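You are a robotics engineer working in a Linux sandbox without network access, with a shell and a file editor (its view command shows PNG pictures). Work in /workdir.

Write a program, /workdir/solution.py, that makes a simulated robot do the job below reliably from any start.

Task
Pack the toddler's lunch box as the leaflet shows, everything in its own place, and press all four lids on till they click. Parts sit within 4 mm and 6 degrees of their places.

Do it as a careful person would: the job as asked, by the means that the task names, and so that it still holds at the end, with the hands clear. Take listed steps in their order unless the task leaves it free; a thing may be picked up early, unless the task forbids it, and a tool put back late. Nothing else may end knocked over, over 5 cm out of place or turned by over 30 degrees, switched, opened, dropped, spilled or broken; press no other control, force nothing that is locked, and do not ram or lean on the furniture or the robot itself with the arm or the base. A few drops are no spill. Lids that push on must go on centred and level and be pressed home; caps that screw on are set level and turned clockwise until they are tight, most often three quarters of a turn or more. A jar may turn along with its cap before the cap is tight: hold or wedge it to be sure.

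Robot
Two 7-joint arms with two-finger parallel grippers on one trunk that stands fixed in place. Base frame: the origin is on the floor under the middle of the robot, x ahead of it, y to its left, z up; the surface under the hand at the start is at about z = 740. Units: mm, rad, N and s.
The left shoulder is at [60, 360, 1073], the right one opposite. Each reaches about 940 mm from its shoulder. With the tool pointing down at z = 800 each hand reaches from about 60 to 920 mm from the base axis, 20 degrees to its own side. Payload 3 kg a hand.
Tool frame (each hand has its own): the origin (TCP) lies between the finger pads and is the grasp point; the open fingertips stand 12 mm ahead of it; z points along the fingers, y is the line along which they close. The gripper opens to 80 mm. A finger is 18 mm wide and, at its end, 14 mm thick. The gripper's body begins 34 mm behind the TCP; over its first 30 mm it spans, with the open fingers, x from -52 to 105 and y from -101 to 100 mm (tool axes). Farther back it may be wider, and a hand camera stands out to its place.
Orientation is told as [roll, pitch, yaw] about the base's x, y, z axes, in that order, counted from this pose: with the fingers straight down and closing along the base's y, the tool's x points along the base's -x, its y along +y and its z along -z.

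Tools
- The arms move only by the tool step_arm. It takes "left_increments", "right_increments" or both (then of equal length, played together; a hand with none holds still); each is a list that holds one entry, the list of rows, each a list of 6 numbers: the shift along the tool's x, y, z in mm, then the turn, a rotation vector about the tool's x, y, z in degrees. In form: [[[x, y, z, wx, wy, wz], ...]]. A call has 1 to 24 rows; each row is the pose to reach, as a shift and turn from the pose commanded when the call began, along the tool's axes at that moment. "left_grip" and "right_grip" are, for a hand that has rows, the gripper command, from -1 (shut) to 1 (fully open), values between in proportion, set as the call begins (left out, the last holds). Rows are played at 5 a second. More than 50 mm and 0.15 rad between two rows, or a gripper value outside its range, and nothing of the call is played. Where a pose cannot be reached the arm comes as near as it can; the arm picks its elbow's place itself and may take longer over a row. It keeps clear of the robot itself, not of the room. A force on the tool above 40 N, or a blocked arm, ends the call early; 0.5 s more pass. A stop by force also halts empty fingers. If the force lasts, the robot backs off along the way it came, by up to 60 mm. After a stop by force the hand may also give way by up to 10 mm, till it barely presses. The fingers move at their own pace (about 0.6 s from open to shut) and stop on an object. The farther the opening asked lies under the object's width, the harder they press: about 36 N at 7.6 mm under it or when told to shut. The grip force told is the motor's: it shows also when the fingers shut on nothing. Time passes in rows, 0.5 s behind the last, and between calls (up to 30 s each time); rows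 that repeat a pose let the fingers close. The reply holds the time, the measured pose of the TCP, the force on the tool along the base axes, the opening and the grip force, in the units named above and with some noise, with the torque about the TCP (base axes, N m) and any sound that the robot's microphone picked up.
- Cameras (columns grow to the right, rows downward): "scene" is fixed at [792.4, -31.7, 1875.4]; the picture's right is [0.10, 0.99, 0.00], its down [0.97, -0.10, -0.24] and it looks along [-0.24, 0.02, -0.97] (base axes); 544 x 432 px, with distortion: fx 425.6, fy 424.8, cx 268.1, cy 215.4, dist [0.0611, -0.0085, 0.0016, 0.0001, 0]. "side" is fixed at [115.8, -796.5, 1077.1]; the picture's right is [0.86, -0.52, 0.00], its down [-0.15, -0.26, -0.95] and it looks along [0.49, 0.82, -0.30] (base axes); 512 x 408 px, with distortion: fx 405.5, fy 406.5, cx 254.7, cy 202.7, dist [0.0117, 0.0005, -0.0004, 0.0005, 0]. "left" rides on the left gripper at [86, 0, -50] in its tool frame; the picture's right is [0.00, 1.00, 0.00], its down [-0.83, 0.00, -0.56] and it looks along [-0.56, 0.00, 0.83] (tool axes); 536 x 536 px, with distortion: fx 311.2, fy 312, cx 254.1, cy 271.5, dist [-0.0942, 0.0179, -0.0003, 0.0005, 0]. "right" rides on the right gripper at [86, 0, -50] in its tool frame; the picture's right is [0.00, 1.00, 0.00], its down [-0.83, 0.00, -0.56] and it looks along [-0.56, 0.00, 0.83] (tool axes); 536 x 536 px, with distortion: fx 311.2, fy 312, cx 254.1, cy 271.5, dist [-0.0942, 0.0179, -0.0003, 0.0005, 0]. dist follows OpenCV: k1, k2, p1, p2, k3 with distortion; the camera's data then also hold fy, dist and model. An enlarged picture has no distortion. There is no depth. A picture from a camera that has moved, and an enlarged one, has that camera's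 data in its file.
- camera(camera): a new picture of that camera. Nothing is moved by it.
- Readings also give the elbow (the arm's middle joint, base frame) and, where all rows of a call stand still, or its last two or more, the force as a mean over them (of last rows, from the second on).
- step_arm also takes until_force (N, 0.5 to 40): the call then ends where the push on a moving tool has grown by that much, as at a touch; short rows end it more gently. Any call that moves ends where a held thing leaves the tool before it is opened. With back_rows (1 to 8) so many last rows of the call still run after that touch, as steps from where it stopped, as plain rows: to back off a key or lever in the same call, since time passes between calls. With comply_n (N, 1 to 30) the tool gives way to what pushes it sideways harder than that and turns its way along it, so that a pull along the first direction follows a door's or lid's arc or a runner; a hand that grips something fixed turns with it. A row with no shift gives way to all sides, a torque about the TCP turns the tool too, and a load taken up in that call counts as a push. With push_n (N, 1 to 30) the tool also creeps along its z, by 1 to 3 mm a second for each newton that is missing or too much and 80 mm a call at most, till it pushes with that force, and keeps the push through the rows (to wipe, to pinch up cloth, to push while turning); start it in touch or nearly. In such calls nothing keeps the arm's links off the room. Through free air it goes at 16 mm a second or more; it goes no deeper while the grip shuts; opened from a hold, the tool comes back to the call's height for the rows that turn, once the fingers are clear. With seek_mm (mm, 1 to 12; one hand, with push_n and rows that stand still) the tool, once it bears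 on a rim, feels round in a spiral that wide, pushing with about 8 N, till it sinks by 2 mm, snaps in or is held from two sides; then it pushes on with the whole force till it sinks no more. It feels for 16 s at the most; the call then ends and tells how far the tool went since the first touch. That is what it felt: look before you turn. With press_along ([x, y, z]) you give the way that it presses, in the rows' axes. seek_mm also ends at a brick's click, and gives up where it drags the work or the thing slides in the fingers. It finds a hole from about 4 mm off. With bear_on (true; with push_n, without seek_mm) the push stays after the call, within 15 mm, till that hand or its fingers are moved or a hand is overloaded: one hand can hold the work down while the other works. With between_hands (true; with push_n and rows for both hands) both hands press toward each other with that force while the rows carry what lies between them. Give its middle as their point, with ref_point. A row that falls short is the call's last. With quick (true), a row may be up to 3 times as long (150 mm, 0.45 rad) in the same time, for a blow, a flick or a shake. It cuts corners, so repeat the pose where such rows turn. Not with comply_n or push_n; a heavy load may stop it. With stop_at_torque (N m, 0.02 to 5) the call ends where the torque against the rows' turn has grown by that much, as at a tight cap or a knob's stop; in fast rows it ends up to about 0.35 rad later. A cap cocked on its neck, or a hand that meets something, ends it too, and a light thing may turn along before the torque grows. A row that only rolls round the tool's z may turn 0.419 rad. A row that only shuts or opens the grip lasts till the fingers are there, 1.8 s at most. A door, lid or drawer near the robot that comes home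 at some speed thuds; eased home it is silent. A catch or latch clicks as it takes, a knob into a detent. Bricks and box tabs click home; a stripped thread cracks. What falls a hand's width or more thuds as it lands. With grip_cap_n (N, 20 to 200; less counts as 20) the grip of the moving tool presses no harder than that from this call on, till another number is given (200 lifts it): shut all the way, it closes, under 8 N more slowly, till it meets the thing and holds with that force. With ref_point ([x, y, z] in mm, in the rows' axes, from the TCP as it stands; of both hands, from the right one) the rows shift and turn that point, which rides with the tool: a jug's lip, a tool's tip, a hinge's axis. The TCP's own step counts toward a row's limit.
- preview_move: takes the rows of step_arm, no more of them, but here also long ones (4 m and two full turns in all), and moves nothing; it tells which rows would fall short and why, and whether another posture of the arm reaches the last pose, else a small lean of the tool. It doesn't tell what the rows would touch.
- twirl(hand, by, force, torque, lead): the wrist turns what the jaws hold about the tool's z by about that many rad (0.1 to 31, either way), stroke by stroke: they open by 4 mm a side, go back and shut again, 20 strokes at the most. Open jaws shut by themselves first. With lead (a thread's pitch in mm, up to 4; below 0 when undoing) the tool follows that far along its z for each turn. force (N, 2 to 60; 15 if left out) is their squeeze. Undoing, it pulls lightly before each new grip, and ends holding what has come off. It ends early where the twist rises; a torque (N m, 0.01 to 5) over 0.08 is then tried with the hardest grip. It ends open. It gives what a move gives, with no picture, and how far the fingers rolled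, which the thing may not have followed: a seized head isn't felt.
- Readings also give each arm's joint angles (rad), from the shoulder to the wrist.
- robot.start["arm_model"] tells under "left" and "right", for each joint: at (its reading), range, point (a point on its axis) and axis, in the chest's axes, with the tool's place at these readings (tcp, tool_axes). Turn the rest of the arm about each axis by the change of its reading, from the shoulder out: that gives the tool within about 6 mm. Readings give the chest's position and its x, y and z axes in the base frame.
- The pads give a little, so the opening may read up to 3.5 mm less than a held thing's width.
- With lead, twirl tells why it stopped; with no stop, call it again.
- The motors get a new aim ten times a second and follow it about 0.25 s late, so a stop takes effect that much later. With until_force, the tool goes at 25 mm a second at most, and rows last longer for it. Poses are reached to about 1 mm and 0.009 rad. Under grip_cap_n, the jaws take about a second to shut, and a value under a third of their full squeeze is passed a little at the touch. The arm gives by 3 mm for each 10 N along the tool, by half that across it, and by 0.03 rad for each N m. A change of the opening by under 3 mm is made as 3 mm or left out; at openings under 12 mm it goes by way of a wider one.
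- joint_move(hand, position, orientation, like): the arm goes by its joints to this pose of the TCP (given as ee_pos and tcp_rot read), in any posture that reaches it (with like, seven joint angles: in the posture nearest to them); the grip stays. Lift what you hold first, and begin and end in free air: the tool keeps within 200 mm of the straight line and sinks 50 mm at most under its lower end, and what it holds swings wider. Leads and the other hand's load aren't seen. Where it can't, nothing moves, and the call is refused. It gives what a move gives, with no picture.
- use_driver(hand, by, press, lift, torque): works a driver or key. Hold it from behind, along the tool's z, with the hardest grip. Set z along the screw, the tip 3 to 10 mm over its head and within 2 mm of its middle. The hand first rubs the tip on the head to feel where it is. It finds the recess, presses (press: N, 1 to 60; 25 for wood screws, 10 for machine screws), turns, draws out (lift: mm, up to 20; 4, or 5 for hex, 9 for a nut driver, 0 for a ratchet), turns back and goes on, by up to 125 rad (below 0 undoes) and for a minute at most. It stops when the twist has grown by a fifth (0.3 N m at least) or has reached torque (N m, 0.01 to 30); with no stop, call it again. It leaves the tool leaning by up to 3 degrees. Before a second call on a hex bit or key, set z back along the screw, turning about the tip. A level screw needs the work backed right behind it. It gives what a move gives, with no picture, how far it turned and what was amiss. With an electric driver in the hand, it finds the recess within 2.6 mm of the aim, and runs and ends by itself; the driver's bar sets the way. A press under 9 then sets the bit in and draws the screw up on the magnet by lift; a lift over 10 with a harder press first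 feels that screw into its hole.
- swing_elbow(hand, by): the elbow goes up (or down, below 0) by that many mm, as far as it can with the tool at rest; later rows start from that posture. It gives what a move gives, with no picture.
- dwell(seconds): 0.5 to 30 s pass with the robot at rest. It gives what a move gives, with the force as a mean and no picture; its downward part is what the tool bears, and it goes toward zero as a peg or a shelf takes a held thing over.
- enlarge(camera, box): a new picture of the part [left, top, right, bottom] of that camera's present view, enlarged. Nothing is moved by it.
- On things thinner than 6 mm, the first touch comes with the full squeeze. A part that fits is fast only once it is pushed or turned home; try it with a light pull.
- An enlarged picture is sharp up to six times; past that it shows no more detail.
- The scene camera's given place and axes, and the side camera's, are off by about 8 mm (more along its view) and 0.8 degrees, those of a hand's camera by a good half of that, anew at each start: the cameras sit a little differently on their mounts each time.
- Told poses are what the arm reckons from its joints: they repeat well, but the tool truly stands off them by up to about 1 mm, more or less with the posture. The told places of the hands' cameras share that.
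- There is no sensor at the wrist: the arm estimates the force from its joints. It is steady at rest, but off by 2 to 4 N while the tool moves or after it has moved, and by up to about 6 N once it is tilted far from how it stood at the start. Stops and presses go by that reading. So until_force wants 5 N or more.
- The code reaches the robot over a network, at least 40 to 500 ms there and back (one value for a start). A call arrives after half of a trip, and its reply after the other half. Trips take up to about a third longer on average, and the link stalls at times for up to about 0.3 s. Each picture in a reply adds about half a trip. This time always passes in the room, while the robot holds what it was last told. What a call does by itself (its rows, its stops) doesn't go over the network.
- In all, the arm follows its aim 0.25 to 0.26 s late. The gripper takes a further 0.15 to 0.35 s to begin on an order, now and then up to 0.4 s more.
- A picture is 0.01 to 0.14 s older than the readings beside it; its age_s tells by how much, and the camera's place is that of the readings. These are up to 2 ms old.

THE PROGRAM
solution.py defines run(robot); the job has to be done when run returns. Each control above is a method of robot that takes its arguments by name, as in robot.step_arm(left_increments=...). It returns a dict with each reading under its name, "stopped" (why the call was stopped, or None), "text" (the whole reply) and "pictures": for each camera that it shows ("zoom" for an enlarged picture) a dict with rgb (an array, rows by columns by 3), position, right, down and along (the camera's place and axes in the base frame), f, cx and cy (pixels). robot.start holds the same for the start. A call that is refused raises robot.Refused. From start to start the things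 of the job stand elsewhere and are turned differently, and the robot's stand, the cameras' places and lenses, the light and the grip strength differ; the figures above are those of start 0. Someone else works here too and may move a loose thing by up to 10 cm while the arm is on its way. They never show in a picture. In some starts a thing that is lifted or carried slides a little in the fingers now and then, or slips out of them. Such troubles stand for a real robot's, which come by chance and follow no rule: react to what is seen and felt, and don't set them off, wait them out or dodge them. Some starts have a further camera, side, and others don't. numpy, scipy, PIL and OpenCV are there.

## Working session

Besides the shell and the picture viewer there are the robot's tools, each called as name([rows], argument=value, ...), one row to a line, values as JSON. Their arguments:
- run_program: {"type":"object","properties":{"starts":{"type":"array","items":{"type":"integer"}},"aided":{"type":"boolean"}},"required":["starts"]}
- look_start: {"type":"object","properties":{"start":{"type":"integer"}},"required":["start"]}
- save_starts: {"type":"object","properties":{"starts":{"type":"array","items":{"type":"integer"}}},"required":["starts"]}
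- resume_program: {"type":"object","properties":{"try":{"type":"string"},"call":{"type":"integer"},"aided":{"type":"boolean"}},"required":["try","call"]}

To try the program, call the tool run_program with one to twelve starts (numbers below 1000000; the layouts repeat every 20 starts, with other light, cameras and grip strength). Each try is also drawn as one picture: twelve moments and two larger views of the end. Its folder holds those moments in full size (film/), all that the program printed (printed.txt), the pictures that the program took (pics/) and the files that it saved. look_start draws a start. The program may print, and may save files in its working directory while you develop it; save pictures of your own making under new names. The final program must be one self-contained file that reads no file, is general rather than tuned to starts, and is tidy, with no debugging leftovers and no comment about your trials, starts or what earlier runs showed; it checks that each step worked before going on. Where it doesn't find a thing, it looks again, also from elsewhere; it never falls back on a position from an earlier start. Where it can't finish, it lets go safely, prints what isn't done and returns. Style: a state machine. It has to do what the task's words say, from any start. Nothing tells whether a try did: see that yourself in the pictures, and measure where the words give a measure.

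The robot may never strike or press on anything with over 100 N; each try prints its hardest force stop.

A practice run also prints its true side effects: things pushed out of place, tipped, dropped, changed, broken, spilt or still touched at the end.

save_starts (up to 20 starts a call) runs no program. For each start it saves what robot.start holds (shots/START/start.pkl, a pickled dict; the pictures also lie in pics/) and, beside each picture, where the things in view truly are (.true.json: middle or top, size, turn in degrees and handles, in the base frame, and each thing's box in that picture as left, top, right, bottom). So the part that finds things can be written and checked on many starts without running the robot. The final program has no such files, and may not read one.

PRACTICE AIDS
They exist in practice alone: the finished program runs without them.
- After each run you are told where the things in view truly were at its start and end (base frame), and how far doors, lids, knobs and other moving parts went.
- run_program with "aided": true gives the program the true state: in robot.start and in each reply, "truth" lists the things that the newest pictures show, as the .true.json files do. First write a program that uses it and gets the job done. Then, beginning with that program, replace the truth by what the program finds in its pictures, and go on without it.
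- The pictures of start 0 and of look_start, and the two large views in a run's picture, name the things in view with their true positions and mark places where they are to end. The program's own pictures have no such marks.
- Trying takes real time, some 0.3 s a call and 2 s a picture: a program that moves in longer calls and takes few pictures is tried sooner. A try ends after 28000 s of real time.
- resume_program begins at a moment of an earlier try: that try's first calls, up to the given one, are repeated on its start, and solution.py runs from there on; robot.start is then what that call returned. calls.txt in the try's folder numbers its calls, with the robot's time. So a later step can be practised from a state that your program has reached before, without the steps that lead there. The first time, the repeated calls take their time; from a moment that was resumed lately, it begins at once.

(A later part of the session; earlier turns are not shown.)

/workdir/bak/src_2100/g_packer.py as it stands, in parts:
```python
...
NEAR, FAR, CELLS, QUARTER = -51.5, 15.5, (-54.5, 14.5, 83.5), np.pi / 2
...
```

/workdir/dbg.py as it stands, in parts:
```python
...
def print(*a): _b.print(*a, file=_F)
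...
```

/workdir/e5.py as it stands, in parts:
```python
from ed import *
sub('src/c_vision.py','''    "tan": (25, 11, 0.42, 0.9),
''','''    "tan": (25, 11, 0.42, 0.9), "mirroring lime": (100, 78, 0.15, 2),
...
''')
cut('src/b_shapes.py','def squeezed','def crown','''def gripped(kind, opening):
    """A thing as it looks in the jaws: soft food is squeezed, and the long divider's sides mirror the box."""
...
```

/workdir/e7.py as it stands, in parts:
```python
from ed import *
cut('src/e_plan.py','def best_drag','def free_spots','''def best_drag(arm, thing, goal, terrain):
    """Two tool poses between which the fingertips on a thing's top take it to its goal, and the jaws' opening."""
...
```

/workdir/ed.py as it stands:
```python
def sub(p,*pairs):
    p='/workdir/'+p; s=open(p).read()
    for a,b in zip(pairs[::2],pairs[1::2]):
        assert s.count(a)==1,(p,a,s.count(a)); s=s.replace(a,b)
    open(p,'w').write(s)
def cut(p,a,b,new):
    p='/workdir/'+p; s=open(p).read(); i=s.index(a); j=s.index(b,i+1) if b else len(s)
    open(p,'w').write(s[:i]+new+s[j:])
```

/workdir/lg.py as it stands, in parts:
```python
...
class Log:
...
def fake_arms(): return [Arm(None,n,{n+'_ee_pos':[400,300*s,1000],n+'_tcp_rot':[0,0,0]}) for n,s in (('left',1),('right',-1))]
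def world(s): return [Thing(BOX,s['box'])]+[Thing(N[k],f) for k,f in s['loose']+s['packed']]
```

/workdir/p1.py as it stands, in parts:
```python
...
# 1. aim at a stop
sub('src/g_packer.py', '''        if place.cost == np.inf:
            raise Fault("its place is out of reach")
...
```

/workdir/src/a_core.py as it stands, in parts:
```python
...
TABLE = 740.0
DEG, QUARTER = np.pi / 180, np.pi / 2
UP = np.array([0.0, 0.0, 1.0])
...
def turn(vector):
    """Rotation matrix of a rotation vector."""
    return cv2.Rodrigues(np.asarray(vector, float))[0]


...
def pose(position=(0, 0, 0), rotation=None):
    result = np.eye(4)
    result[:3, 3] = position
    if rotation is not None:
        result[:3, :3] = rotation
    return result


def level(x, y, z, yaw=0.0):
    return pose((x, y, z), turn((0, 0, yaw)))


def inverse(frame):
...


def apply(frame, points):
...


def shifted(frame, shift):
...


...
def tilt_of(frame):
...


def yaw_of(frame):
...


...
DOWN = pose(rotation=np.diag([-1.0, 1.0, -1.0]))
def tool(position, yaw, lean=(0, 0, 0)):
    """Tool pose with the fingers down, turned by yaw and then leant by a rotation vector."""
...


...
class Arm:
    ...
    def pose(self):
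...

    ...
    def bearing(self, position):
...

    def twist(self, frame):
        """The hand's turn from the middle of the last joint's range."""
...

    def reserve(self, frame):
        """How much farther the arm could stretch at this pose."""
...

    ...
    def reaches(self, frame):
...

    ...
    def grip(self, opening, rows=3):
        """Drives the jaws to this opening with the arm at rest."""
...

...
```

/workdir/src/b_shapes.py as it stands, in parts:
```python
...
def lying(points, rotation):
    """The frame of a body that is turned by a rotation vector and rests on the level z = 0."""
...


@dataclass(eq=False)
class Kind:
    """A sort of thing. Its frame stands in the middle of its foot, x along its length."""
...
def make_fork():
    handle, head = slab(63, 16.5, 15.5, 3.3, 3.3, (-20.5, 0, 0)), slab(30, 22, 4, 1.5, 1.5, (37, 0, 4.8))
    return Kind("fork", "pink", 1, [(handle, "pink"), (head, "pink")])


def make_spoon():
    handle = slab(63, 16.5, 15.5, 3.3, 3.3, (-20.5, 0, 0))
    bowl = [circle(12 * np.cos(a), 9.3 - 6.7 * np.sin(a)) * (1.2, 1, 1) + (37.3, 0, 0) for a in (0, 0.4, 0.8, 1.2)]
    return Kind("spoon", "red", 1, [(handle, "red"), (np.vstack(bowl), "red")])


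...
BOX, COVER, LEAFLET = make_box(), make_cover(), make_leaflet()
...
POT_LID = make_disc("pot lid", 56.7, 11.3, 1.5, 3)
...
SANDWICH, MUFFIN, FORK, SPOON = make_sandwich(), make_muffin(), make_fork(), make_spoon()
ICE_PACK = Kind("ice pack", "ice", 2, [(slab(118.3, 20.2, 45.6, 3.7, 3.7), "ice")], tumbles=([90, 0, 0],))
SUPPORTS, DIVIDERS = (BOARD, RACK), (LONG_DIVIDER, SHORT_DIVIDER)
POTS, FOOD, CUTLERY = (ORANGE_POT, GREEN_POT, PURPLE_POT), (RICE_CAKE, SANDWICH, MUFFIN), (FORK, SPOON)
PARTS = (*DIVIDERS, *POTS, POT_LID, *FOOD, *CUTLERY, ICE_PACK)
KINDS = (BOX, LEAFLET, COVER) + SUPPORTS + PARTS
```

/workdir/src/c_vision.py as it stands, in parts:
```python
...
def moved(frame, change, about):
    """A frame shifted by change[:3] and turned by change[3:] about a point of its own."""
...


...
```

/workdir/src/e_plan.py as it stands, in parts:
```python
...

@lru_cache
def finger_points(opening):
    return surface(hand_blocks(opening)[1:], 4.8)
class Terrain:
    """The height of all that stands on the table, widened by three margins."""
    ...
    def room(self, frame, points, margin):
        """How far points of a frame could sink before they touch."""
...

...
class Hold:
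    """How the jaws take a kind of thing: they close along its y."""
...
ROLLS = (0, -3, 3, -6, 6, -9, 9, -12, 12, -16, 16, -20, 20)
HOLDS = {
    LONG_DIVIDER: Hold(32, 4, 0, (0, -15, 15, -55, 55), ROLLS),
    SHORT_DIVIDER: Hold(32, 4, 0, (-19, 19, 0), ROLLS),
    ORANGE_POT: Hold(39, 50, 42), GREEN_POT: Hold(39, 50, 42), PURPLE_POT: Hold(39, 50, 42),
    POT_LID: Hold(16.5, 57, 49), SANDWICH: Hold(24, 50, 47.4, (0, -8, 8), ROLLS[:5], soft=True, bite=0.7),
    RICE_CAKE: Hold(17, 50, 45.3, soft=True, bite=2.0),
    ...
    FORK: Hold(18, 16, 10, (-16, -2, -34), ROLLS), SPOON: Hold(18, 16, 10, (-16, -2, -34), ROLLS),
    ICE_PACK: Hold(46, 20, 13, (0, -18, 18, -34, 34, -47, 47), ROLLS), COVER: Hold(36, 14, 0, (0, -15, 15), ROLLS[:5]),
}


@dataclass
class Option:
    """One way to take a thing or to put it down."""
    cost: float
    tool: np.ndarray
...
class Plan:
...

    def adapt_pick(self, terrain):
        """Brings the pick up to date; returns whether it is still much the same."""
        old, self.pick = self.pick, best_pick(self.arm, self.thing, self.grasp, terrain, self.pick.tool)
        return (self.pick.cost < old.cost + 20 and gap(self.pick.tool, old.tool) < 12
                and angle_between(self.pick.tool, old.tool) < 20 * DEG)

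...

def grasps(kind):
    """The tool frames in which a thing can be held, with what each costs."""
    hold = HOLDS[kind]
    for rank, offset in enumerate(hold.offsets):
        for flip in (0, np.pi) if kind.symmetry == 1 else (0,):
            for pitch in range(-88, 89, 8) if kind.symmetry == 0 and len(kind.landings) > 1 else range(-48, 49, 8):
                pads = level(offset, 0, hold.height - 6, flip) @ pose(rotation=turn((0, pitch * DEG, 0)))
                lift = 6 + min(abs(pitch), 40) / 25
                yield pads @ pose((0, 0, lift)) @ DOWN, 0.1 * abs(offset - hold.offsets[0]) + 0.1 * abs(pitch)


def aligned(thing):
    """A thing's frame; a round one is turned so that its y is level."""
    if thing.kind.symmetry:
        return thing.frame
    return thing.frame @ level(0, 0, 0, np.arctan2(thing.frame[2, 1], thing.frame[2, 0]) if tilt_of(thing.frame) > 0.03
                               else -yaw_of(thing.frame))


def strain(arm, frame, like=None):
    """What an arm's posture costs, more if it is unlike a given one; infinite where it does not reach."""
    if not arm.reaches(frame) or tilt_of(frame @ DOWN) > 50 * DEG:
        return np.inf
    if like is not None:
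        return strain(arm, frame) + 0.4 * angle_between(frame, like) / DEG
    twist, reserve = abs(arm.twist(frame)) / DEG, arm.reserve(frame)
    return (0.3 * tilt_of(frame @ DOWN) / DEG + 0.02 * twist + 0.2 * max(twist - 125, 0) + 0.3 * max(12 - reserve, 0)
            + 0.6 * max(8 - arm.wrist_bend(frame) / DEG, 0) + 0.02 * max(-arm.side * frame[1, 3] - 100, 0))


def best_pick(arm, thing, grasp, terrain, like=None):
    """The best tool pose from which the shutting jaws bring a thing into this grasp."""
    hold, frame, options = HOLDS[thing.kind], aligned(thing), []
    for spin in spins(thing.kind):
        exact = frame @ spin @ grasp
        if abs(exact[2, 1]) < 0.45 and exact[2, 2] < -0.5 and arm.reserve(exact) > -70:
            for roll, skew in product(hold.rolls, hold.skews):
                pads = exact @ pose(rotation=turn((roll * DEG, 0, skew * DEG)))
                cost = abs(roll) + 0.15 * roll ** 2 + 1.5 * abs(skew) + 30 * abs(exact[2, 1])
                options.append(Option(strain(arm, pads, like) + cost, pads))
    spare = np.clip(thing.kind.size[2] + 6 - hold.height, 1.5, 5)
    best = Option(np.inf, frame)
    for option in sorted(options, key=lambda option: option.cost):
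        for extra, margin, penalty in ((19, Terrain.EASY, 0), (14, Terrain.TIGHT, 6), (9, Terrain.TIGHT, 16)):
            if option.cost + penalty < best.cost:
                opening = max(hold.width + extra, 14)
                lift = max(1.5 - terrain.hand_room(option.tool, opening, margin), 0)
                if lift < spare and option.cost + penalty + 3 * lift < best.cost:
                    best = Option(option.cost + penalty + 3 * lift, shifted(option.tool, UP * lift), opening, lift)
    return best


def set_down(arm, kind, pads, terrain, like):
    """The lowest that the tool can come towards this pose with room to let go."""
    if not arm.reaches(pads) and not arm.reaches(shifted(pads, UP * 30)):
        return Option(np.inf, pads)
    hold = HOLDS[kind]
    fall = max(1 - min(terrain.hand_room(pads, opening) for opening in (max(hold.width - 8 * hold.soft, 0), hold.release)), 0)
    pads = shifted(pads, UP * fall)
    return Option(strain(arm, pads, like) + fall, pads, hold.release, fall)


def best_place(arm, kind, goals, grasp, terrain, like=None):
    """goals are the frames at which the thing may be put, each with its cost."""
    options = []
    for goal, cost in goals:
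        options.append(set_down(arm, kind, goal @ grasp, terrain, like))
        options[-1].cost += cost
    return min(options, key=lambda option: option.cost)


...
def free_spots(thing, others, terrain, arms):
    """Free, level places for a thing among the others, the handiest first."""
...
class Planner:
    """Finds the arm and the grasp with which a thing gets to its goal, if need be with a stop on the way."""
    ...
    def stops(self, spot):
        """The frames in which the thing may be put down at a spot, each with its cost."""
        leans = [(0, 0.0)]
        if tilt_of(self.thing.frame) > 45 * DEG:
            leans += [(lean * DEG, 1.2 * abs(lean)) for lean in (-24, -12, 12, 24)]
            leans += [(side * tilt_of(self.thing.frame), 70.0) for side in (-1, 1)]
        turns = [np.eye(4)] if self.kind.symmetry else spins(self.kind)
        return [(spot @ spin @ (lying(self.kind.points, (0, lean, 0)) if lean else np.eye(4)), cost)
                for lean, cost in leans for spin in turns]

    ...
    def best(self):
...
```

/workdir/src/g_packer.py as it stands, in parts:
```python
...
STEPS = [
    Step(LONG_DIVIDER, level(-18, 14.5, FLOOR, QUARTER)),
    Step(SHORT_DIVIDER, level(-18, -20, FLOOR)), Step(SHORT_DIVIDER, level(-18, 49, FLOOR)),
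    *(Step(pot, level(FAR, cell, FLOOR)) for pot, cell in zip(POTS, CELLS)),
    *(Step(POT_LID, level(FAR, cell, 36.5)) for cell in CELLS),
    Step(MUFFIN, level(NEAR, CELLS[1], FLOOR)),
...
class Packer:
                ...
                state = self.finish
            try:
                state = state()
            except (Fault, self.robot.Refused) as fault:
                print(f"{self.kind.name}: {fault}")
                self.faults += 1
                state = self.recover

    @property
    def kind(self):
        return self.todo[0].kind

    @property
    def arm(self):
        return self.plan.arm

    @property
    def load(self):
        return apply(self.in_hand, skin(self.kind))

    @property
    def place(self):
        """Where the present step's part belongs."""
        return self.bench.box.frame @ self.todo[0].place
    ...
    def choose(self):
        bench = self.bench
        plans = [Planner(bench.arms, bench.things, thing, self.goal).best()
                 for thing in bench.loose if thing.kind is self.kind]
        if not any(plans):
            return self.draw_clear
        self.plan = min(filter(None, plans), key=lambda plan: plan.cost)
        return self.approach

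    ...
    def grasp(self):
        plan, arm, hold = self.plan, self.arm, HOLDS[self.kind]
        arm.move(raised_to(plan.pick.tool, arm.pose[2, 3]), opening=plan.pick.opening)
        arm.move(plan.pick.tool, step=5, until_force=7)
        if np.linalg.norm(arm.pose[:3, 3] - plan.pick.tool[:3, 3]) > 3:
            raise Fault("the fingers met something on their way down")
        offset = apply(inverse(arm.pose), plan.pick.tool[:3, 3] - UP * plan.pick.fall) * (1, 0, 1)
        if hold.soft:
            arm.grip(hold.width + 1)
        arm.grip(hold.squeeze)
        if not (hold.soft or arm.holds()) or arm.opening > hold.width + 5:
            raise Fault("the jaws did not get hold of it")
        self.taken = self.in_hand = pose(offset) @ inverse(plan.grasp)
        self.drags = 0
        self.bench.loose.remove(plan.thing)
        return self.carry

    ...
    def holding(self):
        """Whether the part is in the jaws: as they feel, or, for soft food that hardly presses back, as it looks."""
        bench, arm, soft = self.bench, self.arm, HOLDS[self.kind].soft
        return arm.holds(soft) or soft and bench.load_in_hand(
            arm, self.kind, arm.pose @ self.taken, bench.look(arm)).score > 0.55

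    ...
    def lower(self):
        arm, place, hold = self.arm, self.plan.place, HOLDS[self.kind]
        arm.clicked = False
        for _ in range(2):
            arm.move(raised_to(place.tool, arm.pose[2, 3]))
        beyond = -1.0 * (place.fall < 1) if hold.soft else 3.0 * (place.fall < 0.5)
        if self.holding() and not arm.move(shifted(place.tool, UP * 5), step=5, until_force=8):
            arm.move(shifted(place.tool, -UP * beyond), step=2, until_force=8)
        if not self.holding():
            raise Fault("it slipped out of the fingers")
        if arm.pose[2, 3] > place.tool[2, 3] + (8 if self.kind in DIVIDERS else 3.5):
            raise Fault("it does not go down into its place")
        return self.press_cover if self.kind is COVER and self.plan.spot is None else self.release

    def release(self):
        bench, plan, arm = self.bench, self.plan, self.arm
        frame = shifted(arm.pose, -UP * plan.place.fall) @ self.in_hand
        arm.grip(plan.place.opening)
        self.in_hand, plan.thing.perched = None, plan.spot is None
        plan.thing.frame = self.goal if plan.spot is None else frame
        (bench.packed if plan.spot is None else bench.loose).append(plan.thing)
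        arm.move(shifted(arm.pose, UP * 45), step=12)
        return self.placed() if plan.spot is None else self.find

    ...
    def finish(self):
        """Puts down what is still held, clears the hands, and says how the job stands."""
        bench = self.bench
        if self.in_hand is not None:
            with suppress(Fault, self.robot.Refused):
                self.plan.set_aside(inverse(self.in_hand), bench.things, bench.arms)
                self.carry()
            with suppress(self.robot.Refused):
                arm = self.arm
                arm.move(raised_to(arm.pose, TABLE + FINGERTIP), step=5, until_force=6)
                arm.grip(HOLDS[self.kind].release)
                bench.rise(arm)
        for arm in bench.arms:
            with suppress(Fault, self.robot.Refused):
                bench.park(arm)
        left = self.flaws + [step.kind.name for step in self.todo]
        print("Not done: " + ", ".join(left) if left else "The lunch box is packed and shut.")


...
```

```bash
cd /workdir; cat > p2.py <<'EOF'
from ed import *
sub('src/b_shapes.py', '''    return Kind("fork", "pink", 1, [(handle, "pink"), (head, "pink")])''',
 '''    return Kind("fork", "pink", 1, [(handle, "pink"), (head, "pink")], tumbles=([90, 0, 0], [-90, 0, 0]))''',
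 '''    return Kind("spoon", "red", 1, [(handle, "red"), (np.vstack(bowl), "red")])''',
 '''    return Kind("spoon", "red", 1, [(handle, "red"), (np.vstack(bowl), "red")], tumbles=([90, 0, 0], [-90, 0, 0]))''')
sub('src/e_plan.py', '''ICE_PACK: Hold(46, 20, 13, (0, -18, 18, -34, 34, -47, 47), ROLLS), COVER: Hold(36, 14, 0, (0, -15, 15), ROLLS[:5]),
}
''', '''ICE_PACK: Hold(46, 20, 13, (0, -18, 18, -34, 34, -47, 47), ROLLS), COVER: Hold(36, 14, 0, (0, -15, 15), ROLLS[:5]),
}
FLAT_ICE_PACK = Hold(31, 45.6, 38, (-44, 44, 0), ROLLS[:5])


def hold_of(kind, grasp):
    return FLAT_ICE_PACK if kind is ICE_PACK and abs(grasp[2, 1]) > 0.7 else HOLDS[kind]
''')
cut('src/e_plan.py', 'def grasps(kind):', 'def aligned(', '''def grasps(kind, roll=0.0):
    """The tool frames in which a thing that is rolled over by so much can be held, with what each costs."""
    side = rolled(np.eye(4), kind, -roll)
    hold = hold_of(kind, side)
    for offset, flip in product(hold.offsets, (0, np.pi) if kind.symmetry == 1 or roll else (0,)):
        for pitch in range(-88, 89, 8) if kind.symmetry == 0 and len(kind.landings) > 1 else range(-48, 49, 8):
            pads = side @ level(offset, 0, hold.height - 6, flip) @ pose(rotation=turn((0, pitch * DEG, 0)))
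            lift = 6 + min(abs(pitch), 40) / 25
            yield pads @ pose((0, 0, lift)) @ DOWN, 0.1 * abs(offset - hold.offsets[0]) + 0.1 * abs(pitch)


''')
sub('src/e_plan.py', '''    if not arm.reaches(frame) or tilt_of(frame @ DOWN) > 50 * DEG:
        return np.inf
''', '''    outward = np.cos(np.arctan2(frame[1, 2], frame[0, 2]) - arm.bearing(frame[:3, 3]))
    if not arm.reaches(frame) or tilt_of(frame @ DOWN) > (70 if outward > 0.85 else 51) * DEG:
        return np.inf
''', 'hold, frame, options = HOLDS[thing.kind], aligned(thing), []', 'hold, frame, options = hold_of(thing.kind, grasp), aligned(thing), []',
 'exact[2, 2] < -0.5 and', 'exact[2, 2] < -0.3 and',
 'def set_down(arm, kind, pads, terrain, like):', 'def set_down(arm, hold, pads, terrain, like):',
 '''    hold = HOLDS[kind]
    fall = max(1 -''', '''    fall = max(1 -''',
 'options.append(set_down(arm, kind, goal @ grasp, terrain, like))', 'options.append(set_down(arm, hold_of(kind, grasp), goal @ grasp, terrain, like))',
 '''        leans = [(0, 0.0)]
        if tilt_of(self.thing.frame) > 45 * DEG:''', '''        leans = [(0, 0.0)]
        if not self.kind.symmetry and tilt_of(self.thing.frame) > 45 * DEG:''',
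 '''    def adapt_pick(self, terrain):''', '''    @property
    def hold(self):
        return hold_of(self.thing.kind, self.grasp)

    def adapt_pick(self, terrain):''',
 '''@lru_cache
def skin(kind):''', '''def righting(arms, things, thing):
    """The Plan for a long thing that lies on its side or back, or None.

    The thing is stood on its end, to be laid down upright from there, or else first taken to where that can be done.
    """
    kind, others = thing.kind, [other for other in things if other is not thing]
    terrain, without = Terrain(things), Terrain(others)
    picks = [(arm, grasp, best_pick(arm, thing, grasp, terrain)) for arm in arms for grasp, _ in grasps(kind, thing.roll)]
    picks = [entry for entry in picks if entry[2].cost < np.inf]
    for rest in lying(kind.points, (0, -QUARTER, 0)), lying(kind.points, (thing.roll, 0, 0)):
        plans = []
        for spot in free_spots(thing, others, without, arms):
            stop = Thing(kind, spot @ rest)
            places = [best_place(arm, kind, [(stop.frame, arm.handicap)], grasp, without) for arm, grasp, _ in picks]
            ways = [Plan(pick.cost + place.cost, arm, thing, grasp, pick, place, stop.frame)
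                    for (arm, grasp, pick), place in zip(picks, places) if place.cost < np.inf and place.fall < 0.5]
            if ways:
                plans.append(min(ways, key=lambda plan: plan.cost))
                plans[-1].cost += min(best_pick(arm, stop, grasp, without).cost for arm in arms
                                      for grasp, _ in grasps(kind, stop.roll) if tilt_of(stop.frame @ grasp @ DOWN) > 35 * DEG)
        if any(plan.cost < np.inf for plan in plans):
            return min(plans, key=lambda plan: plan.cost)
    return None


@lru_cache
def skin(kind):''')
sub('src/c_vision.py', '''@dataclass(eq=False)
class Thing:''', '''def rolled(frame, kind, angle):
    """A thing's frame turned about its length."""
    return moved(frame, np.r_[0, 0, 0, angle * frame[:3, 0]], kind.middle)


@dataclass(eq=False)
class Thing:''', '''    @property
    def footprint(self):''', '''    @property
    def roll(self):
        """How far a long thing that lies is rolled over, in whole quarter turns."""
        along, across, up = self.frame[2, :3]
        return QUARTER * round(np.arctan2(across, up) / QUARTER) if self.kind in LONG and abs(along) < 0.8 else 0.0

    @property
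    def footprint(self):''')
sub('src/b_shapes.py', 'PARTS = (*DIVIDERS, *POTS, POT_LID, *FOOD, *CUTLERY, ICE_PACK)', 'LONG = (*CUTLERY, ICE_PACK)\nPARTS = (*DIVIDERS, *POTS, POT_LID, *FOOD, *LONG)')
sub('src/g_packer.py', '''        plans = [Planner(bench.arms, bench.things, thing, self.goal).best()
''', '''        plans = [righting(bench.arms, bench.things, thing) if thing.roll
                 else Planner(bench.arms, bench.things, thing, self.goal).best()
''', 'plan, arm, hold = self.plan, self.arm, HOLDS[self.kind]', 'plan, arm, hold = self.plan, self.arm, self.plan.hold',
 'self.bench, self.arm, HOLDS[self.kind].soft', 'self.bench, self.arm, self.plan.hold.soft',
 'self.arm, self.plan.place, HOLDS[self.kind]', 'self.arm, self.plan.place, self.plan.hold',
 'arm.grip(HOLDS[self.kind].release)', 'arm.grip(self.plan.hold.release)',
 '''        arm.grip(plan.place.opening)
''', '''        arm.grip(plan.place.opening + 14 * (tilt_of(frame) > 45 * DEG))
''')
EOF
python p2.py; ./build.sh; cat > x1.py <<'EOF'
from lg import *
L=Log('031_start75'); print(sorted(L.snaps))
arms=fake_arms()
def show(p):
    if p is None: print('  none'); return
    print('  %s c%.0f pick tilt %.0f tw%.0f c%.0f l%.1f | grasp x%.0f | place tilt %.0f tw%.0f at %s res%.0f spot %s'%(p.arm.name,p.cost,tilt_of(p.pick.tool@DOWN)/DEG,p.arm.twist(p.pick.tool)/DEG,p.pick.cost,p.pick.fall,p.grasp[0,3],tilt_of(p.place.tool@DOWN)/DEG,p.arm.twist(p.place.tool)/DEG,p.place.tool[:3,3],p.arm.reserve(p.place.tool),None if p.spot is None else p.spot[:3,3]))
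def chain(things,th,goal):
    for k in range(5):
        t=time.process_time()
        p=righting(arms,things,th) if th.roll else Planner(arms,things,th,goal).best()
        print(' roll %.0f tilt %.0f cpu %.1f'%(th.roll/DEG,tilt_of(th.frame)/DEG,time.process_time()-t),end=''); show(p)
        if p is None: return -1
        if p.spot is None: return k
        th.frame=p.place.tool@inverse(p.grasp)
    return -1
if __name__=='__main__':
  for n,kind,rolls in ((404,SPOON,(180,90,-90)),(444,ICE_PACK,(0,))):
    for r in rolls:
        W=world(L.snaps[n]); th=[t for t in W if t.kind is kind][0]; th.frame=rolled(th.frame,kind,r*DEG)
        th.frame=shifted(th.frame,UP*(TABLE-apply(th.frame,kind.points)[:,2].min()))
        print(kind.name,r); chain(W,th,W[0].frame@[s for s in STEPS if s.kind is kind][0].place)
EOF
python x1.py
```

```text
2016 solution.py
[32, 55, 77, 99, 122, 146, 164, 182, 205, 228, 251, 274, 296, 316, 338, 357, 377, 383, 404, 422, 444, 464, 482, 501, 520, 538, 558, 576, 595]
spoon 180
 roll 180 tilt 180 cpu 1.4  left c37 pick tilt 10 tw-61 c22 l2.1 | grasp x-35 | place tilt 8 tw16 at [535.4 224.6 768.3] res317 spot [560.1 199.9 765.5]
 roll 180 tilt 180 cpu 0.7  left c41 pick tilt 48 tw17 c15 l0.0 | grasp x-10 | place tilt 42 tw-28 at [560.  209.3 791.7] res285 spot [560.  207.8 802. ]
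 roll 0 tilt 90 cpu 0.3  left c115 pick tilt 50 tw-26 c16 l0.0 | grasp x-11 | place tilt 40 tw-117 at [548.9 200.  771. ] res135 spot [560. 200. 750.]
 roll 0 tilt 0 cpu 0.3  left c48 pick tilt 0 tw63 c1 l0.0 | grasp x-16 | place tilt 0 tw-9 at [669.5 -46.9 809. ] res68 spot None
spoon 90
 roll 90 tilt 90 cpu 1.4  left c25 pick tilt 0 tw-61 c12 l1.7 | grasp x-34 | place tilt 0 tw16 at [536.1 223.9 772.3] res297 spot [565.6 205.4 762. ]
 roll 90 tilt 90 cpu 0.7  left c43 pick tilt 40 tw17 c12 l0.0 | grasp x-11 | place tilt 50 tw-118 at [570.1 200.  790.9] res80 spot [560.  192.2 802. ]
 roll 0 tilt 90 cpu 0.2  left c110 pick tilt 42 tw-28 c13 l0.0 | grasp x-10 | place tilt 48 tw17 at [552.7 207.3 767.1] res112 spot [560. 200. 750.]
 roll 0 tilt 0 cpu 0.2  left c48 pick tilt 0 tw17 c0 l0.0 | grasp x-16 | place tilt 0 tw-9 at [669.5 -46.9 809. ] res68 spot None
spoon -90
 roll -90 tilt 90 cpu 1.4  left c25 pick tilt 0 tw-61 c12 l1.7 | grasp x-34 | place tilt 0 tw16 at [536.1 223.9 772.3] res297 spot [554.6 194.4 762. ]
 roll -90 tilt 90 cpu 0.7  left c42 pick tilt 40 tw18 c12 l0.0 | grasp x3 | place tilt 50 tw-28 at [560.  210.1 804.9] res284 spot [552.2 200.  802. ]
 roll 0 tilt 90 cpu 0.2  left c111 pick tilt 50 tw-118 c17 l0.0 | grasp x-11 | place tilt 40 tw17 at [552.1 207.9 767.9] res142 spot [560. 200. 750.]
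 roll 0 tilt 0 cpu 0.2  left c48 pick tilt 0 tw17 c0 l0.0 | grasp x-16 | place tilt 0 tw-9 at [669.5 -46.9 809. ] res68 spot NoneTraceback (most recent call last):
  File "/workdir/x1.py", line 19, in <module>
    W=world(L.snaps[n]); th=[t for t in W if t.kind is kind][0]; th.frame=rolled(th.frame,kind,r*DEG)
                            ~~~~~~~~~~~~~~~~~~~~~~~~~~~~~~~~^^^
IndexError: list index out of range
```

```bash
cd /workdir; cat > x2.py <<'EOF'
from x1 import *
rng=np.random.default_rng(int(sys.argv[1])); res=[]
import x1,io,contextlib
for d in sorted(glob.glob('runs/03[01]_*')+glob.glob('runs/029_*'))[int(sys.argv[1])::4]:
    L=Log(d[5:]); 
    for kind,todo in ((FORK,4),(SPOON,3),(ICE_PACK,2)):
        S=[s for s in L.snaps.values() if s['todo']==todo and any(k==kind.name for k,f in s['loose'])]
        if not S: continue
        for rep in range(2):
            W=world(S[0]); th=[t for t in W if t.kind is kind][0]; T=Terrain([t for t in W if t is not th])
            r=90 if kind is ICE_PACK else rng.choice([90,-90,180])
            for _ in range(50):
                f=level(*(th.frame[:2,3]+rng.normal(0,15,2)),TABLE,yaw_of(th.frame)+rng.normal(0,.25))@lying(kind.points,(r*DEG,0,0))
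                f=shifted(f,-UP*T.room(f,skin(kind),0))
                if apply(f,kind.points)[:,2].min()<TABLE+11: break
            th.frame=f; o=io.StringIO()
            with contextlib.redirect_stdout(o): k=chain(W,th,W[0].frame@[s for s in STEPS if s.kind is kind][0].place)
            print(d[5:],kind.name,r,f[:3,3],k)
            if k<0 or (kind is ICE_PACK and not res): print(o.getvalue()); res.append(1)
EOF
nproc; for i in 0 1 2 3; do python x2.py $i > x2_$i.txt 2>&1 & done; wait; cat x2_?.txt | cut -c1-200 | grep -v '^$' | awk '/^0/{c[$2" "$NF]++; if($NF>=0) next} {print} END{for(k in c) print k, c[k]}'
```

```text
2
[32, 55, 77, 99, 122, 146, 164, 182, 205, 228, 251, 274, 296, 316, 338, 357, 377, 383, 404, 422, 444, 464, 482, 501, 520, 538, 558, 576, 595]
029_start66 ice pack 90 [824.1 -16.  750.1] -1
 roll 90 tilt 90 cpu 0.1  none
029_start66 ice pack 90 [834.    4.8 750.1] -1
 roll 90 tilt 90 cpu 0.1  none
029_start72 fork -90 [496.3  -8.2 751. ] -1
 roll -90 tilt 90 cpu 0.5  none
029_start72 ice pack 90 [723.7  56.1 750.1] -1
 roll 90 tilt 90 cpu 0.2  none
029_start72 ice pack 90 [736.   69.8 750.1] -1
 roll 90 tilt 90 cpu 0.1  none
030_start68 spoon 180 [375.   98.8 755.5] -1
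 roll 180 tilt 180 cpu 3.1  right c26 pick tilt 3 tw-21 c13 l2.5 | grasp x-34 | place tilt 0 tw21 at [ 440.  -193.8  758. ] res371 spot [ 440.  -159.8  755.5]
 roll 180 tilt 180 cpu 2.5  right c13 pick tilt 0 tw17 c0 l0.0 | grasp x-2 | place tilt 0 tw17 at [ 440.  -161.8  758. ] res358 spot [ 440.  -159.8  755.5]
 roll 180 tilt 180 cpu 2.4  right c13 pick tilt 0 tw17 c0 l0.0 | grasp x-2 | place tilt 0 tw17 at [ 440.  -161.8  758. ] res358 spot [ 440.  -159.8  755.5]
 roll 180 tilt 180 cpu 2.3  right c13 pick tilt 0 tw17 c0 l0.0 | grasp x-2 | place tilt 0 tw17 at [ 440.  -161.8  758. ] res358 spot [ 440.  -159.8  755.5]
 roll 180 tilt 180 cpu 2.3  right c13 pick tilt 0 tw17 c0 l0.0 | grasp x-2 | place tilt 0 tw17 at [ 440.  -161.8  758. ] res358 spot [ 440.  -159.8  755.5]
030_start68 spoon -90 [365.1 102.1 752. ] -1
 roll -90 tilt 90 cpu 0.7  right c81 pick tilt 41 tw15 c46 l0.0 | grasp x3 | place tilt 50 tw-106 at [329.9 120.  794.9] res283 spot [340.  112.2 792. ]
 roll 0 tilt 90 cpu 0.1  none
030_start68 ice pack 90 [634.8  65.  750.1] -1
 roll 90 tilt 90 cpu 0.3  none
030_start68 ice pack 90 [665.   74.9 750.1] -1
 roll 90 tilt 90 cpu 0.2  none
031_start78 ice pack 90 [849.4 117.8 750.1] -1
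 roll 90 tilt 90 cpu 0.1  none
031_start84 fork 180 [505.5 -44.3 755.5] -1
 roll 180 tilt 180 cpu 1.5  left c30 pick tilt 6 tw-14 c17 l1.2 | grasp x-2 | place tilt 0 tw12 at [598.6 241.4 768. ] res241 spot [600.  240.  765.5]
 roll 180 tilt 180 cpu 1.3  left c13 pick tilt 0 tw11 c0 l0.0 | grasp x-34 | place tilt 0 tw11 at [576. 264. 768.] res267 spot [600.  240.  765.5]
 roll 180 tilt 180 cpu 1.3  left c13 pick tilt 0 tw11 c0 l0.0 | grasp x-34 | place tilt 0 tw11 at [576. 264. 768.] res267 spot [600.  240.  765.5]
 roll 180 tilt 180 cpu 1.3  left c13 pick tilt 0 tw11 c0 l0.0 | grasp x-34 | place tilt 0 tw11 at [576. 264. 768.] res267 spot [600.  240.  765.5]
 roll 180 tilt 180 cpu 1.3  left c13 pick tilt 0 tw11 c0 l0.0 | grasp x-34 | place tilt 0 tw11 at [576. 264. 768.] res267 spot [600.  240.  765.5]
031_start84 spoon 90 [480.9 103.4 752. ] -1
 roll 90 tilt 90 cpu 0.9  left c105 pick tilt 43 tw-26 c74 l0.2 | grasp x3 | place tilt 50 tw123 at [472.9  92.9 794.9] res297 spot [474.5 105.5 792. ]
 roll 0 tilt 90 cpu 0.2  none
031_start84 spoon 90 [456.6  99.6 752. ] -1
 roll 90 tilt 90 cpu 1.1  left c43 pick tilt 40 tw-34 c13 l0.0 | grasp x3 | place tilt 50 tw125 at [472.9  72.9 794.9] res282 spot [474.5  85.5 792. ]
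 roll 0 tilt 90 cpu 0.2  none
031_start84 ice pack 90 [797.3  45.2 750.1] -1
 roll 90 tilt 90 cpu 0.1  none
031_start84 ice pack 90 [815.8  14.1 750.1] -1
 roll 90 tilt 90 cpu 0.1  none
[32, 55, 77, 99, 122, 146, 164, 182, 205, 228, 251, 274, 296, 316, 338, 357, 377, 383, 404, 422, 444, 464, 482, 501, 520, 538, 558, 576, 595]
029_start67 fork -90 [538.1 -37.7 751. ] -1
 roll -90 tilt 90 cpu 2.3  left c18 pick tilt 3 tw-3 c5 l0.0 | grasp x-34 | place tilt 0 tw8 at [664.  276.  771.2] res185 spot [645.5 305.5 761. ]
 roll -90 tilt 90 cpu 0.9  left c12 pick tilt 0 tw6 c0 l0.0 | grasp x-2 | place tilt 0 tw6 at [641.4 298.6 771.2] res209 spot [645.5 305.5 761. ]
 roll -90 tilt 90 cpu 0.8  left c12 pick tilt 0 tw6 c0 l0.0 | grasp x-2 | place tilt 0 tw6 at [641.4 298.6 771.2] res209 spot [645.5 305.5 761. ]
 roll -90 tilt 90 cpu 0.9  left c12 pick tilt 0 tw6 c0 l0.0 | grasp x-2 | place tilt 0 tw6 at [641.4 298.6 771.2] res209 spot [645.5 305.5 761. ]
 roll -90 tilt 90 cpu 0.9  left c12 pick tilt 0 tw6 c0 l0.0 | grasp x-2 | place tilt 0 tw6 at [641.4 298.6 771.2] res209 spot [645.5 305.5 761. ]
029_start67 ice pack 90 [824.6  47.1 750.1] -1
 roll 90 tilt 90 cpu 0.1  none
029_start67 ice pack 90 [828.1  27.9 750.1] -1
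 roll 90 tilt 90 cpu 0.1  none
031_start133 spoon 180 [499.2   1.4 755.5] -1
 roll 180 tilt 180 cpu 2.0  left c24 pick tilt 9 tw19 c9 l0.7 | grasp x-35 | place tilt 8 tw17 at [575.4 204.6 768.2] res275 spot [600.1 179.9 765.5]
 roll 180 tilt 180 cpu 1.9  left c13 pick tilt 0 tw17 c0 l0.0 | grasp x-34 | place tilt 0 tw17 at [576.1 203.9 768. ] res253 spot [600.1 179.9 765.5]
 roll 180 tilt 180 cpu 1.8  left c13 pick tilt 0 tw17 c0 l0.0 | grasp x-34 | place tilt 0 tw17 at [576.1 203.9 768. ] res253 spot [600.1 179.9 765.5]
 roll 180 tilt 180 cpu 1.9  left c13 pick tilt 0 tw17 c0 l0.0 | grasp x-34 | place tilt 0 tw17 at [576.1 203.9 768. ] res253 spot [600.1 179.9 765.5]
 roll 180 tilt 180 cpu 1.7  left c13 pick tilt 0 tw17 c0 l0.0 | grasp x-34 | place tilt 0 tw17 at [576.1 203.9 768. ] res253 spot [600.1 179.9 765.5]
031_start133 ice pack 90 [839.   22.4 750.1] -1
 roll 90 tilt 90 cpu 0.1  none
031_start133 ice pack 90 [804.2  11.4 750.1] -1
 roll 90 tilt 90 cpu 0.1  none
031_start79 ice pack 90 [ 725.2 -125.9  750.1] -1
 roll 90 tilt 90 cpu 0.2  none
031_start79 ice pack 90 [ 713.  -121.7  750.1] -1
 roll 90 tilt 90 cpu 0.1  none
[32, 55, 77, 99, 122, 146, 164, 182, 205, 228, 251, 274, 296, 316, 338, 357, 377, 383, 404, 422, 444, 464, 482, 501, 520, 538, 558, 576, 595]
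029_start68 spoon 180 [368.7 108.3 755.5] -1
 roll 180 tilt 180 cpu 1.0  left c28 pick tilt 3 tw9 c16 l3.0 | grasp x-34 | place tilt 0 tw12 at [463.9 276.1 768.1] res376 spot [439.9 300.1 765.6]
 roll 180 tilt 180 cpu 1.0  left c13 pick tilt 0 tw12 c0 l0.0 | grasp x-34 | place tilt 0 tw12 at [463.9 276.1 768.1] res376 spot [439.9 300.1 765.6]
 roll 180 tilt 180 cpu 0.9  left c13 pick tilt 0 tw12 c0 l0.0 | grasp x-34 | place tilt 0 tw12 at [463.9 276.1 768.1] res376 spot [439.9 300.1 765.6]
 roll 180 tilt 180 cpu 0.9  left c13 pick tilt 0 tw12 c0 l0.0 | grasp x-34 | place tilt 0 tw12 at [463.9 276.1 768.1] res376 spot [439.9 300.1 765.6]
 roll 180 tilt 180 cpu 0.9  left c13 pick tilt 0 tw12 c0 l0.0 | grasp x-34 | place tilt 0 tw12 at [463.9 276.1 768.1] res376 spot [439.9 300.1 765.6]
029_start68 spoon 90 [352.4 113.5 752. ] -1
 roll 90 tilt 90 cpu 1.2  left c18 pick tilt 0 tw-14 c6 l1.8 | grasp x-34 | place tilt 0 tw12 at [463.9 276.1 772.4] res377 spot [434.4 294.6 762.1]
 roll 90 tilt 90 cpu 0.9  left c13 pick tilt 0 tw12 c0 l0.0 | grasp x-34 | place tilt 0 tw12 at [463.9 276.1 772.4] res377 spot [434.4 294.6 762.1]
 roll 90 tilt 90 cpu 0.9  left c13 pick tilt 0 tw12 c0 l0.0 | grasp x-34 | place tilt 0 tw12 at [463.9 276.1 772.4] res377 spot [434.4 294.6 762.1]
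 roll 90 tilt 90 cpu 0.9  left c13 pick tilt 0 tw12 c0 l0.0 | grasp x-34 | place tilt 0 tw12 at [463.9 276.1 772.4] res377 spot [434.4 294.6 762.1]
 roll 90 tilt 90 cpu 1.0  left c13 pick tilt 0 tw12 c0 l0.0 | grasp x-34 | place tilt 0 tw12 at [463.9 276.1 772.4] res377 spot [434.4 294.6 762.1]
029_start68 ice pack 90 [648.1  54.1 750.1] -1
 roll 90 tilt 90 cpu 0.3  none
029_start68 ice pack 90 [654.   59.7 750.1] -1
 roll 90 tilt 90 cpu 0.3  none
029_start90 ice pack 90 [ 860.6 -160.1  750.1] -1
 roll 90 tilt 90 cpu 0.1  none
029_start90 ice pack 90 [ 851.3 -114.1  750.1] -1
 roll 90 tilt 90 cpu 0.1  none
031_start71 spoon 180 [482.8 -46.8 755.5] -1
 roll 180 tilt 180 cpu 3.2  left c24 pick tilt 3 tw8 c11 l1.9 | grasp x-2 | place tilt 0 tw21 at [581.3 158.7 767.8] res234 spot [579.9 160.1 765.3]
 roll 180 tilt 180 cpu 0.9  right c43 pick tilt 48 tw45 c17 l0.0 | grasp x4 | place tilt 42 tw41 at [ 780.  -309.3  795.6] res67 spot [ 780.  -307.8  792. ]
 roll 0 tilt 90 cpu 0.1  none
031_start71 ice pack 90 [ 807.5 -113.9  750.1] -1
 roll 90 tilt 90 cpu 0.3  right c27 pick tilt 6 tw-2 c13 l0.0 | grasp x-44 | place tilt 0 tw44 at [ 780.  -344.   758.3] res74 spot [ 757.2 -300.   750.1]
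 roll 90 tilt 90 cpu 1.2  right c14 pick tilt 0 tw37 c1 l0.0 | grasp x44 | place tilt 0 tw37 at [ 780.  -256.   758.3] res67 spot [ 757.2 -300.   750.1]
 roll 90 tilt 90 cpu 1.2  right c14 pick tilt 0 tw37 c1 l0.0 | grasp x44 | place tilt 0 tw37 at [ 780.  -256.   758.3] res67 spot [ 757.2 -300.   750.1]
 roll 90 tilt 90 cpu 1.2  right c14 pick tilt 0 tw37 c1 l0.0 | grasp x44 | place tilt 0 tw37 at [ 780.  -256.   758.3] res67 spot [ 757.2 -300.   750.1]
 roll 90 tilt 90 cpu 1.2  right c14 pick tilt 0 tw37 c1 l0.0 | grasp x44 | place tilt 0 tw37 at [ 780.  -256.   758.3] res67 spot [ 757.2 -300.   750.1]
031_start71 ice pack 90 [ 811.6 -115.6  750.1] -1
 roll 90 tilt 90 cpu 0.3  right c27 pick tilt 3 tw7 c13 l2.2 | grasp x-44 | place tilt 0 tw44 at [ 780.  -344.   758.3] res74 spot [ 757.2 -300.   750.1]
 roll 90 tilt 90 cpu 1.1  right c14 pick tilt 0 tw37 c1 l0.0 | grasp x44 | place tilt 0 tw37 at [ 780.  -256.   758.3] res67 spot [ 757.2 -300.   750.1]
 roll 90 tilt 90 cpu 1.1  right c14 pick tilt 0 tw37 c1 l0.0 | grasp x44 | place tilt 0 tw37 at [ 780.  -256.   758.3] res67 spot [ 757.2 -300.   750.1]
 roll 90 tilt 90 cpu 1.2  right c14 pick tilt 0 tw37 c1 l0.0 | grasp x44 | place tilt 0 tw37 at [ 780.  -256.   758.3] res67 spot [ 757.2 -300.   750.1]
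 roll 90 tilt 90 cpu 1.1  right c14 pick tilt 0 tw37 c1 l0.0 | grasp x44 | place tilt 0 tw37 at [ 780.  -256.   758.3] res67 spot [ 757.2 -300.   750.1]
031_start80 fork 90 [503.8  50.3 751. ] -1
 roll 90 tilt 90 cpu 1.6  left c18 pick tilt 8 tw-65 c4 l0.0 | grasp x-35 | place tilt 8 tw7 at [624.7 295.3 771.6] res204 spot [594.5 314.5 761.1]
 roll 90 tilt 90 cpu 1.2  left c12 pick tilt 0 tw4 c0 l0.0 | grasp x-2 | place tilt 0 tw4 at [601.4 318.6 771.3] res250 spot [594.5 314.5 761.1]
 roll 90 tilt 90 cpu 1.2  left c12 pick tilt 0 tw4 c0 l0.0 | grasp x-2 | place tilt 0 tw4 at [601.4 318.6 771.3] res250 spot [594.5 314.5 761.1]
 roll 90 tilt 90 cpu 1.2  left c12 pick tilt 0 tw4 c0 l0.0 | grasp x-2 | place tilt 0 tw4 at [601.4 318.6 771.3] res250 spot [594.5 314.5 761.1]
 roll 90 tilt 90 cpu 1.2  left c12 pick tilt 0 tw4 c0 l0.0 | grasp x-2 | place tilt 0 tw4 at [601.4 318.6 771.3] res250 spot [594.5 314.5 761.1]
031_start80 fork 90 [455.3  82.2 751. ] -1
 roll 90 tilt 90 cpu 2.9  left c13 pick tilt 0 tw-41 c1 l0.0 | grasp x-34 | place tilt 0 tw6 at [624.  296.  771.3] res226 spot [594.5 314.5 761.1]
 roll 90 tilt 90 cpu 1.2  left c12 pick tilt 0 tw4 c0 l0.0 | grasp x-2 | place tilt 0 tw4 at [601.4 318.6 771.3] res250 spot [594.5 314.5 761.1]
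 roll 90 tilt 90 cpu 1.2  left c12 pick tilt 0 tw4 c0 l0.0 | grasp x-2 | place tilt 0 tw4 at [601.4 318.6 771.3] res250 spot [594.5 314.5 761.1]
 roll 90 tilt 90 cpu 1.2  left c12 pick tilt 0 tw4 c0 l0.0 | grasp x-2 | place tilt 0 tw4 at [601.4 318.6 771.3] res250 spot [594.5 314.5 761.1]
 roll 90 tilt 90 cpu 1.2  left c12 pick tilt 0 tw4 c0 l0.0 | grasp x-2 | place tilt 0 tw4 at [601.4 318.6 771.3] res250 spot [594.5 314.5 761.1]
031_start80 ice pack 90 [834.2  59.1 750.1] -1
 roll 90 tilt 90 cpu 0.1  none
031_start80 ice pack 90 [802.5  41.  750.1] -1
 roll 90 tilt 90 cpu 0.1  none
[32, 55, 77, 99, 122, 146, 164, 182, 205, 228, 251, 274, 296, 316, 338, 357, 377, 383, 404, 422, 444, 464, 482, 501, 520, 538, 558, 576, 595]
 roll 90 tilt 90 cpu 1.7  right c20 pick tilt 8 tw84 c4 l0.0 | grasp x-43 | place tilt 8 tw-1 at [540.  136.9 768.6] res84 spot [517.2 180.  760.2]
 roll 90 tilt 90 cpu 2.6  left c49 pick tilt 48 tw150 c22 l0.0 | grasp x50 | place tilt 42 tw-12 at [760.  -92.7 848.8] res27 spot [ 782.8 -100.   799.1]
 roll 0 tilt 90 cpu 0.9  left c88 pick tilt 42 tw79 c14 l0.1 | grasp x24 | place tilt 48 tw-22 at [540.  156.4 795.2] res184 spot [540.  180.  750.1]
 roll 0 tilt 0 cpu 0.5  right c22 pick tilt 0 tw-3 c2 l0.0 | grasp x0 | place tilt 0 tw-59 at [ 582.9 -197.8  809. ] res252 spot None
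ice 2 2
ice 3 2
ice 4 1
fork -1 5
spoon -1 8
fork 1 2
spoon 2 6
fork 2 10
spoon 3 14
fork 3 13
ice -1 23
```

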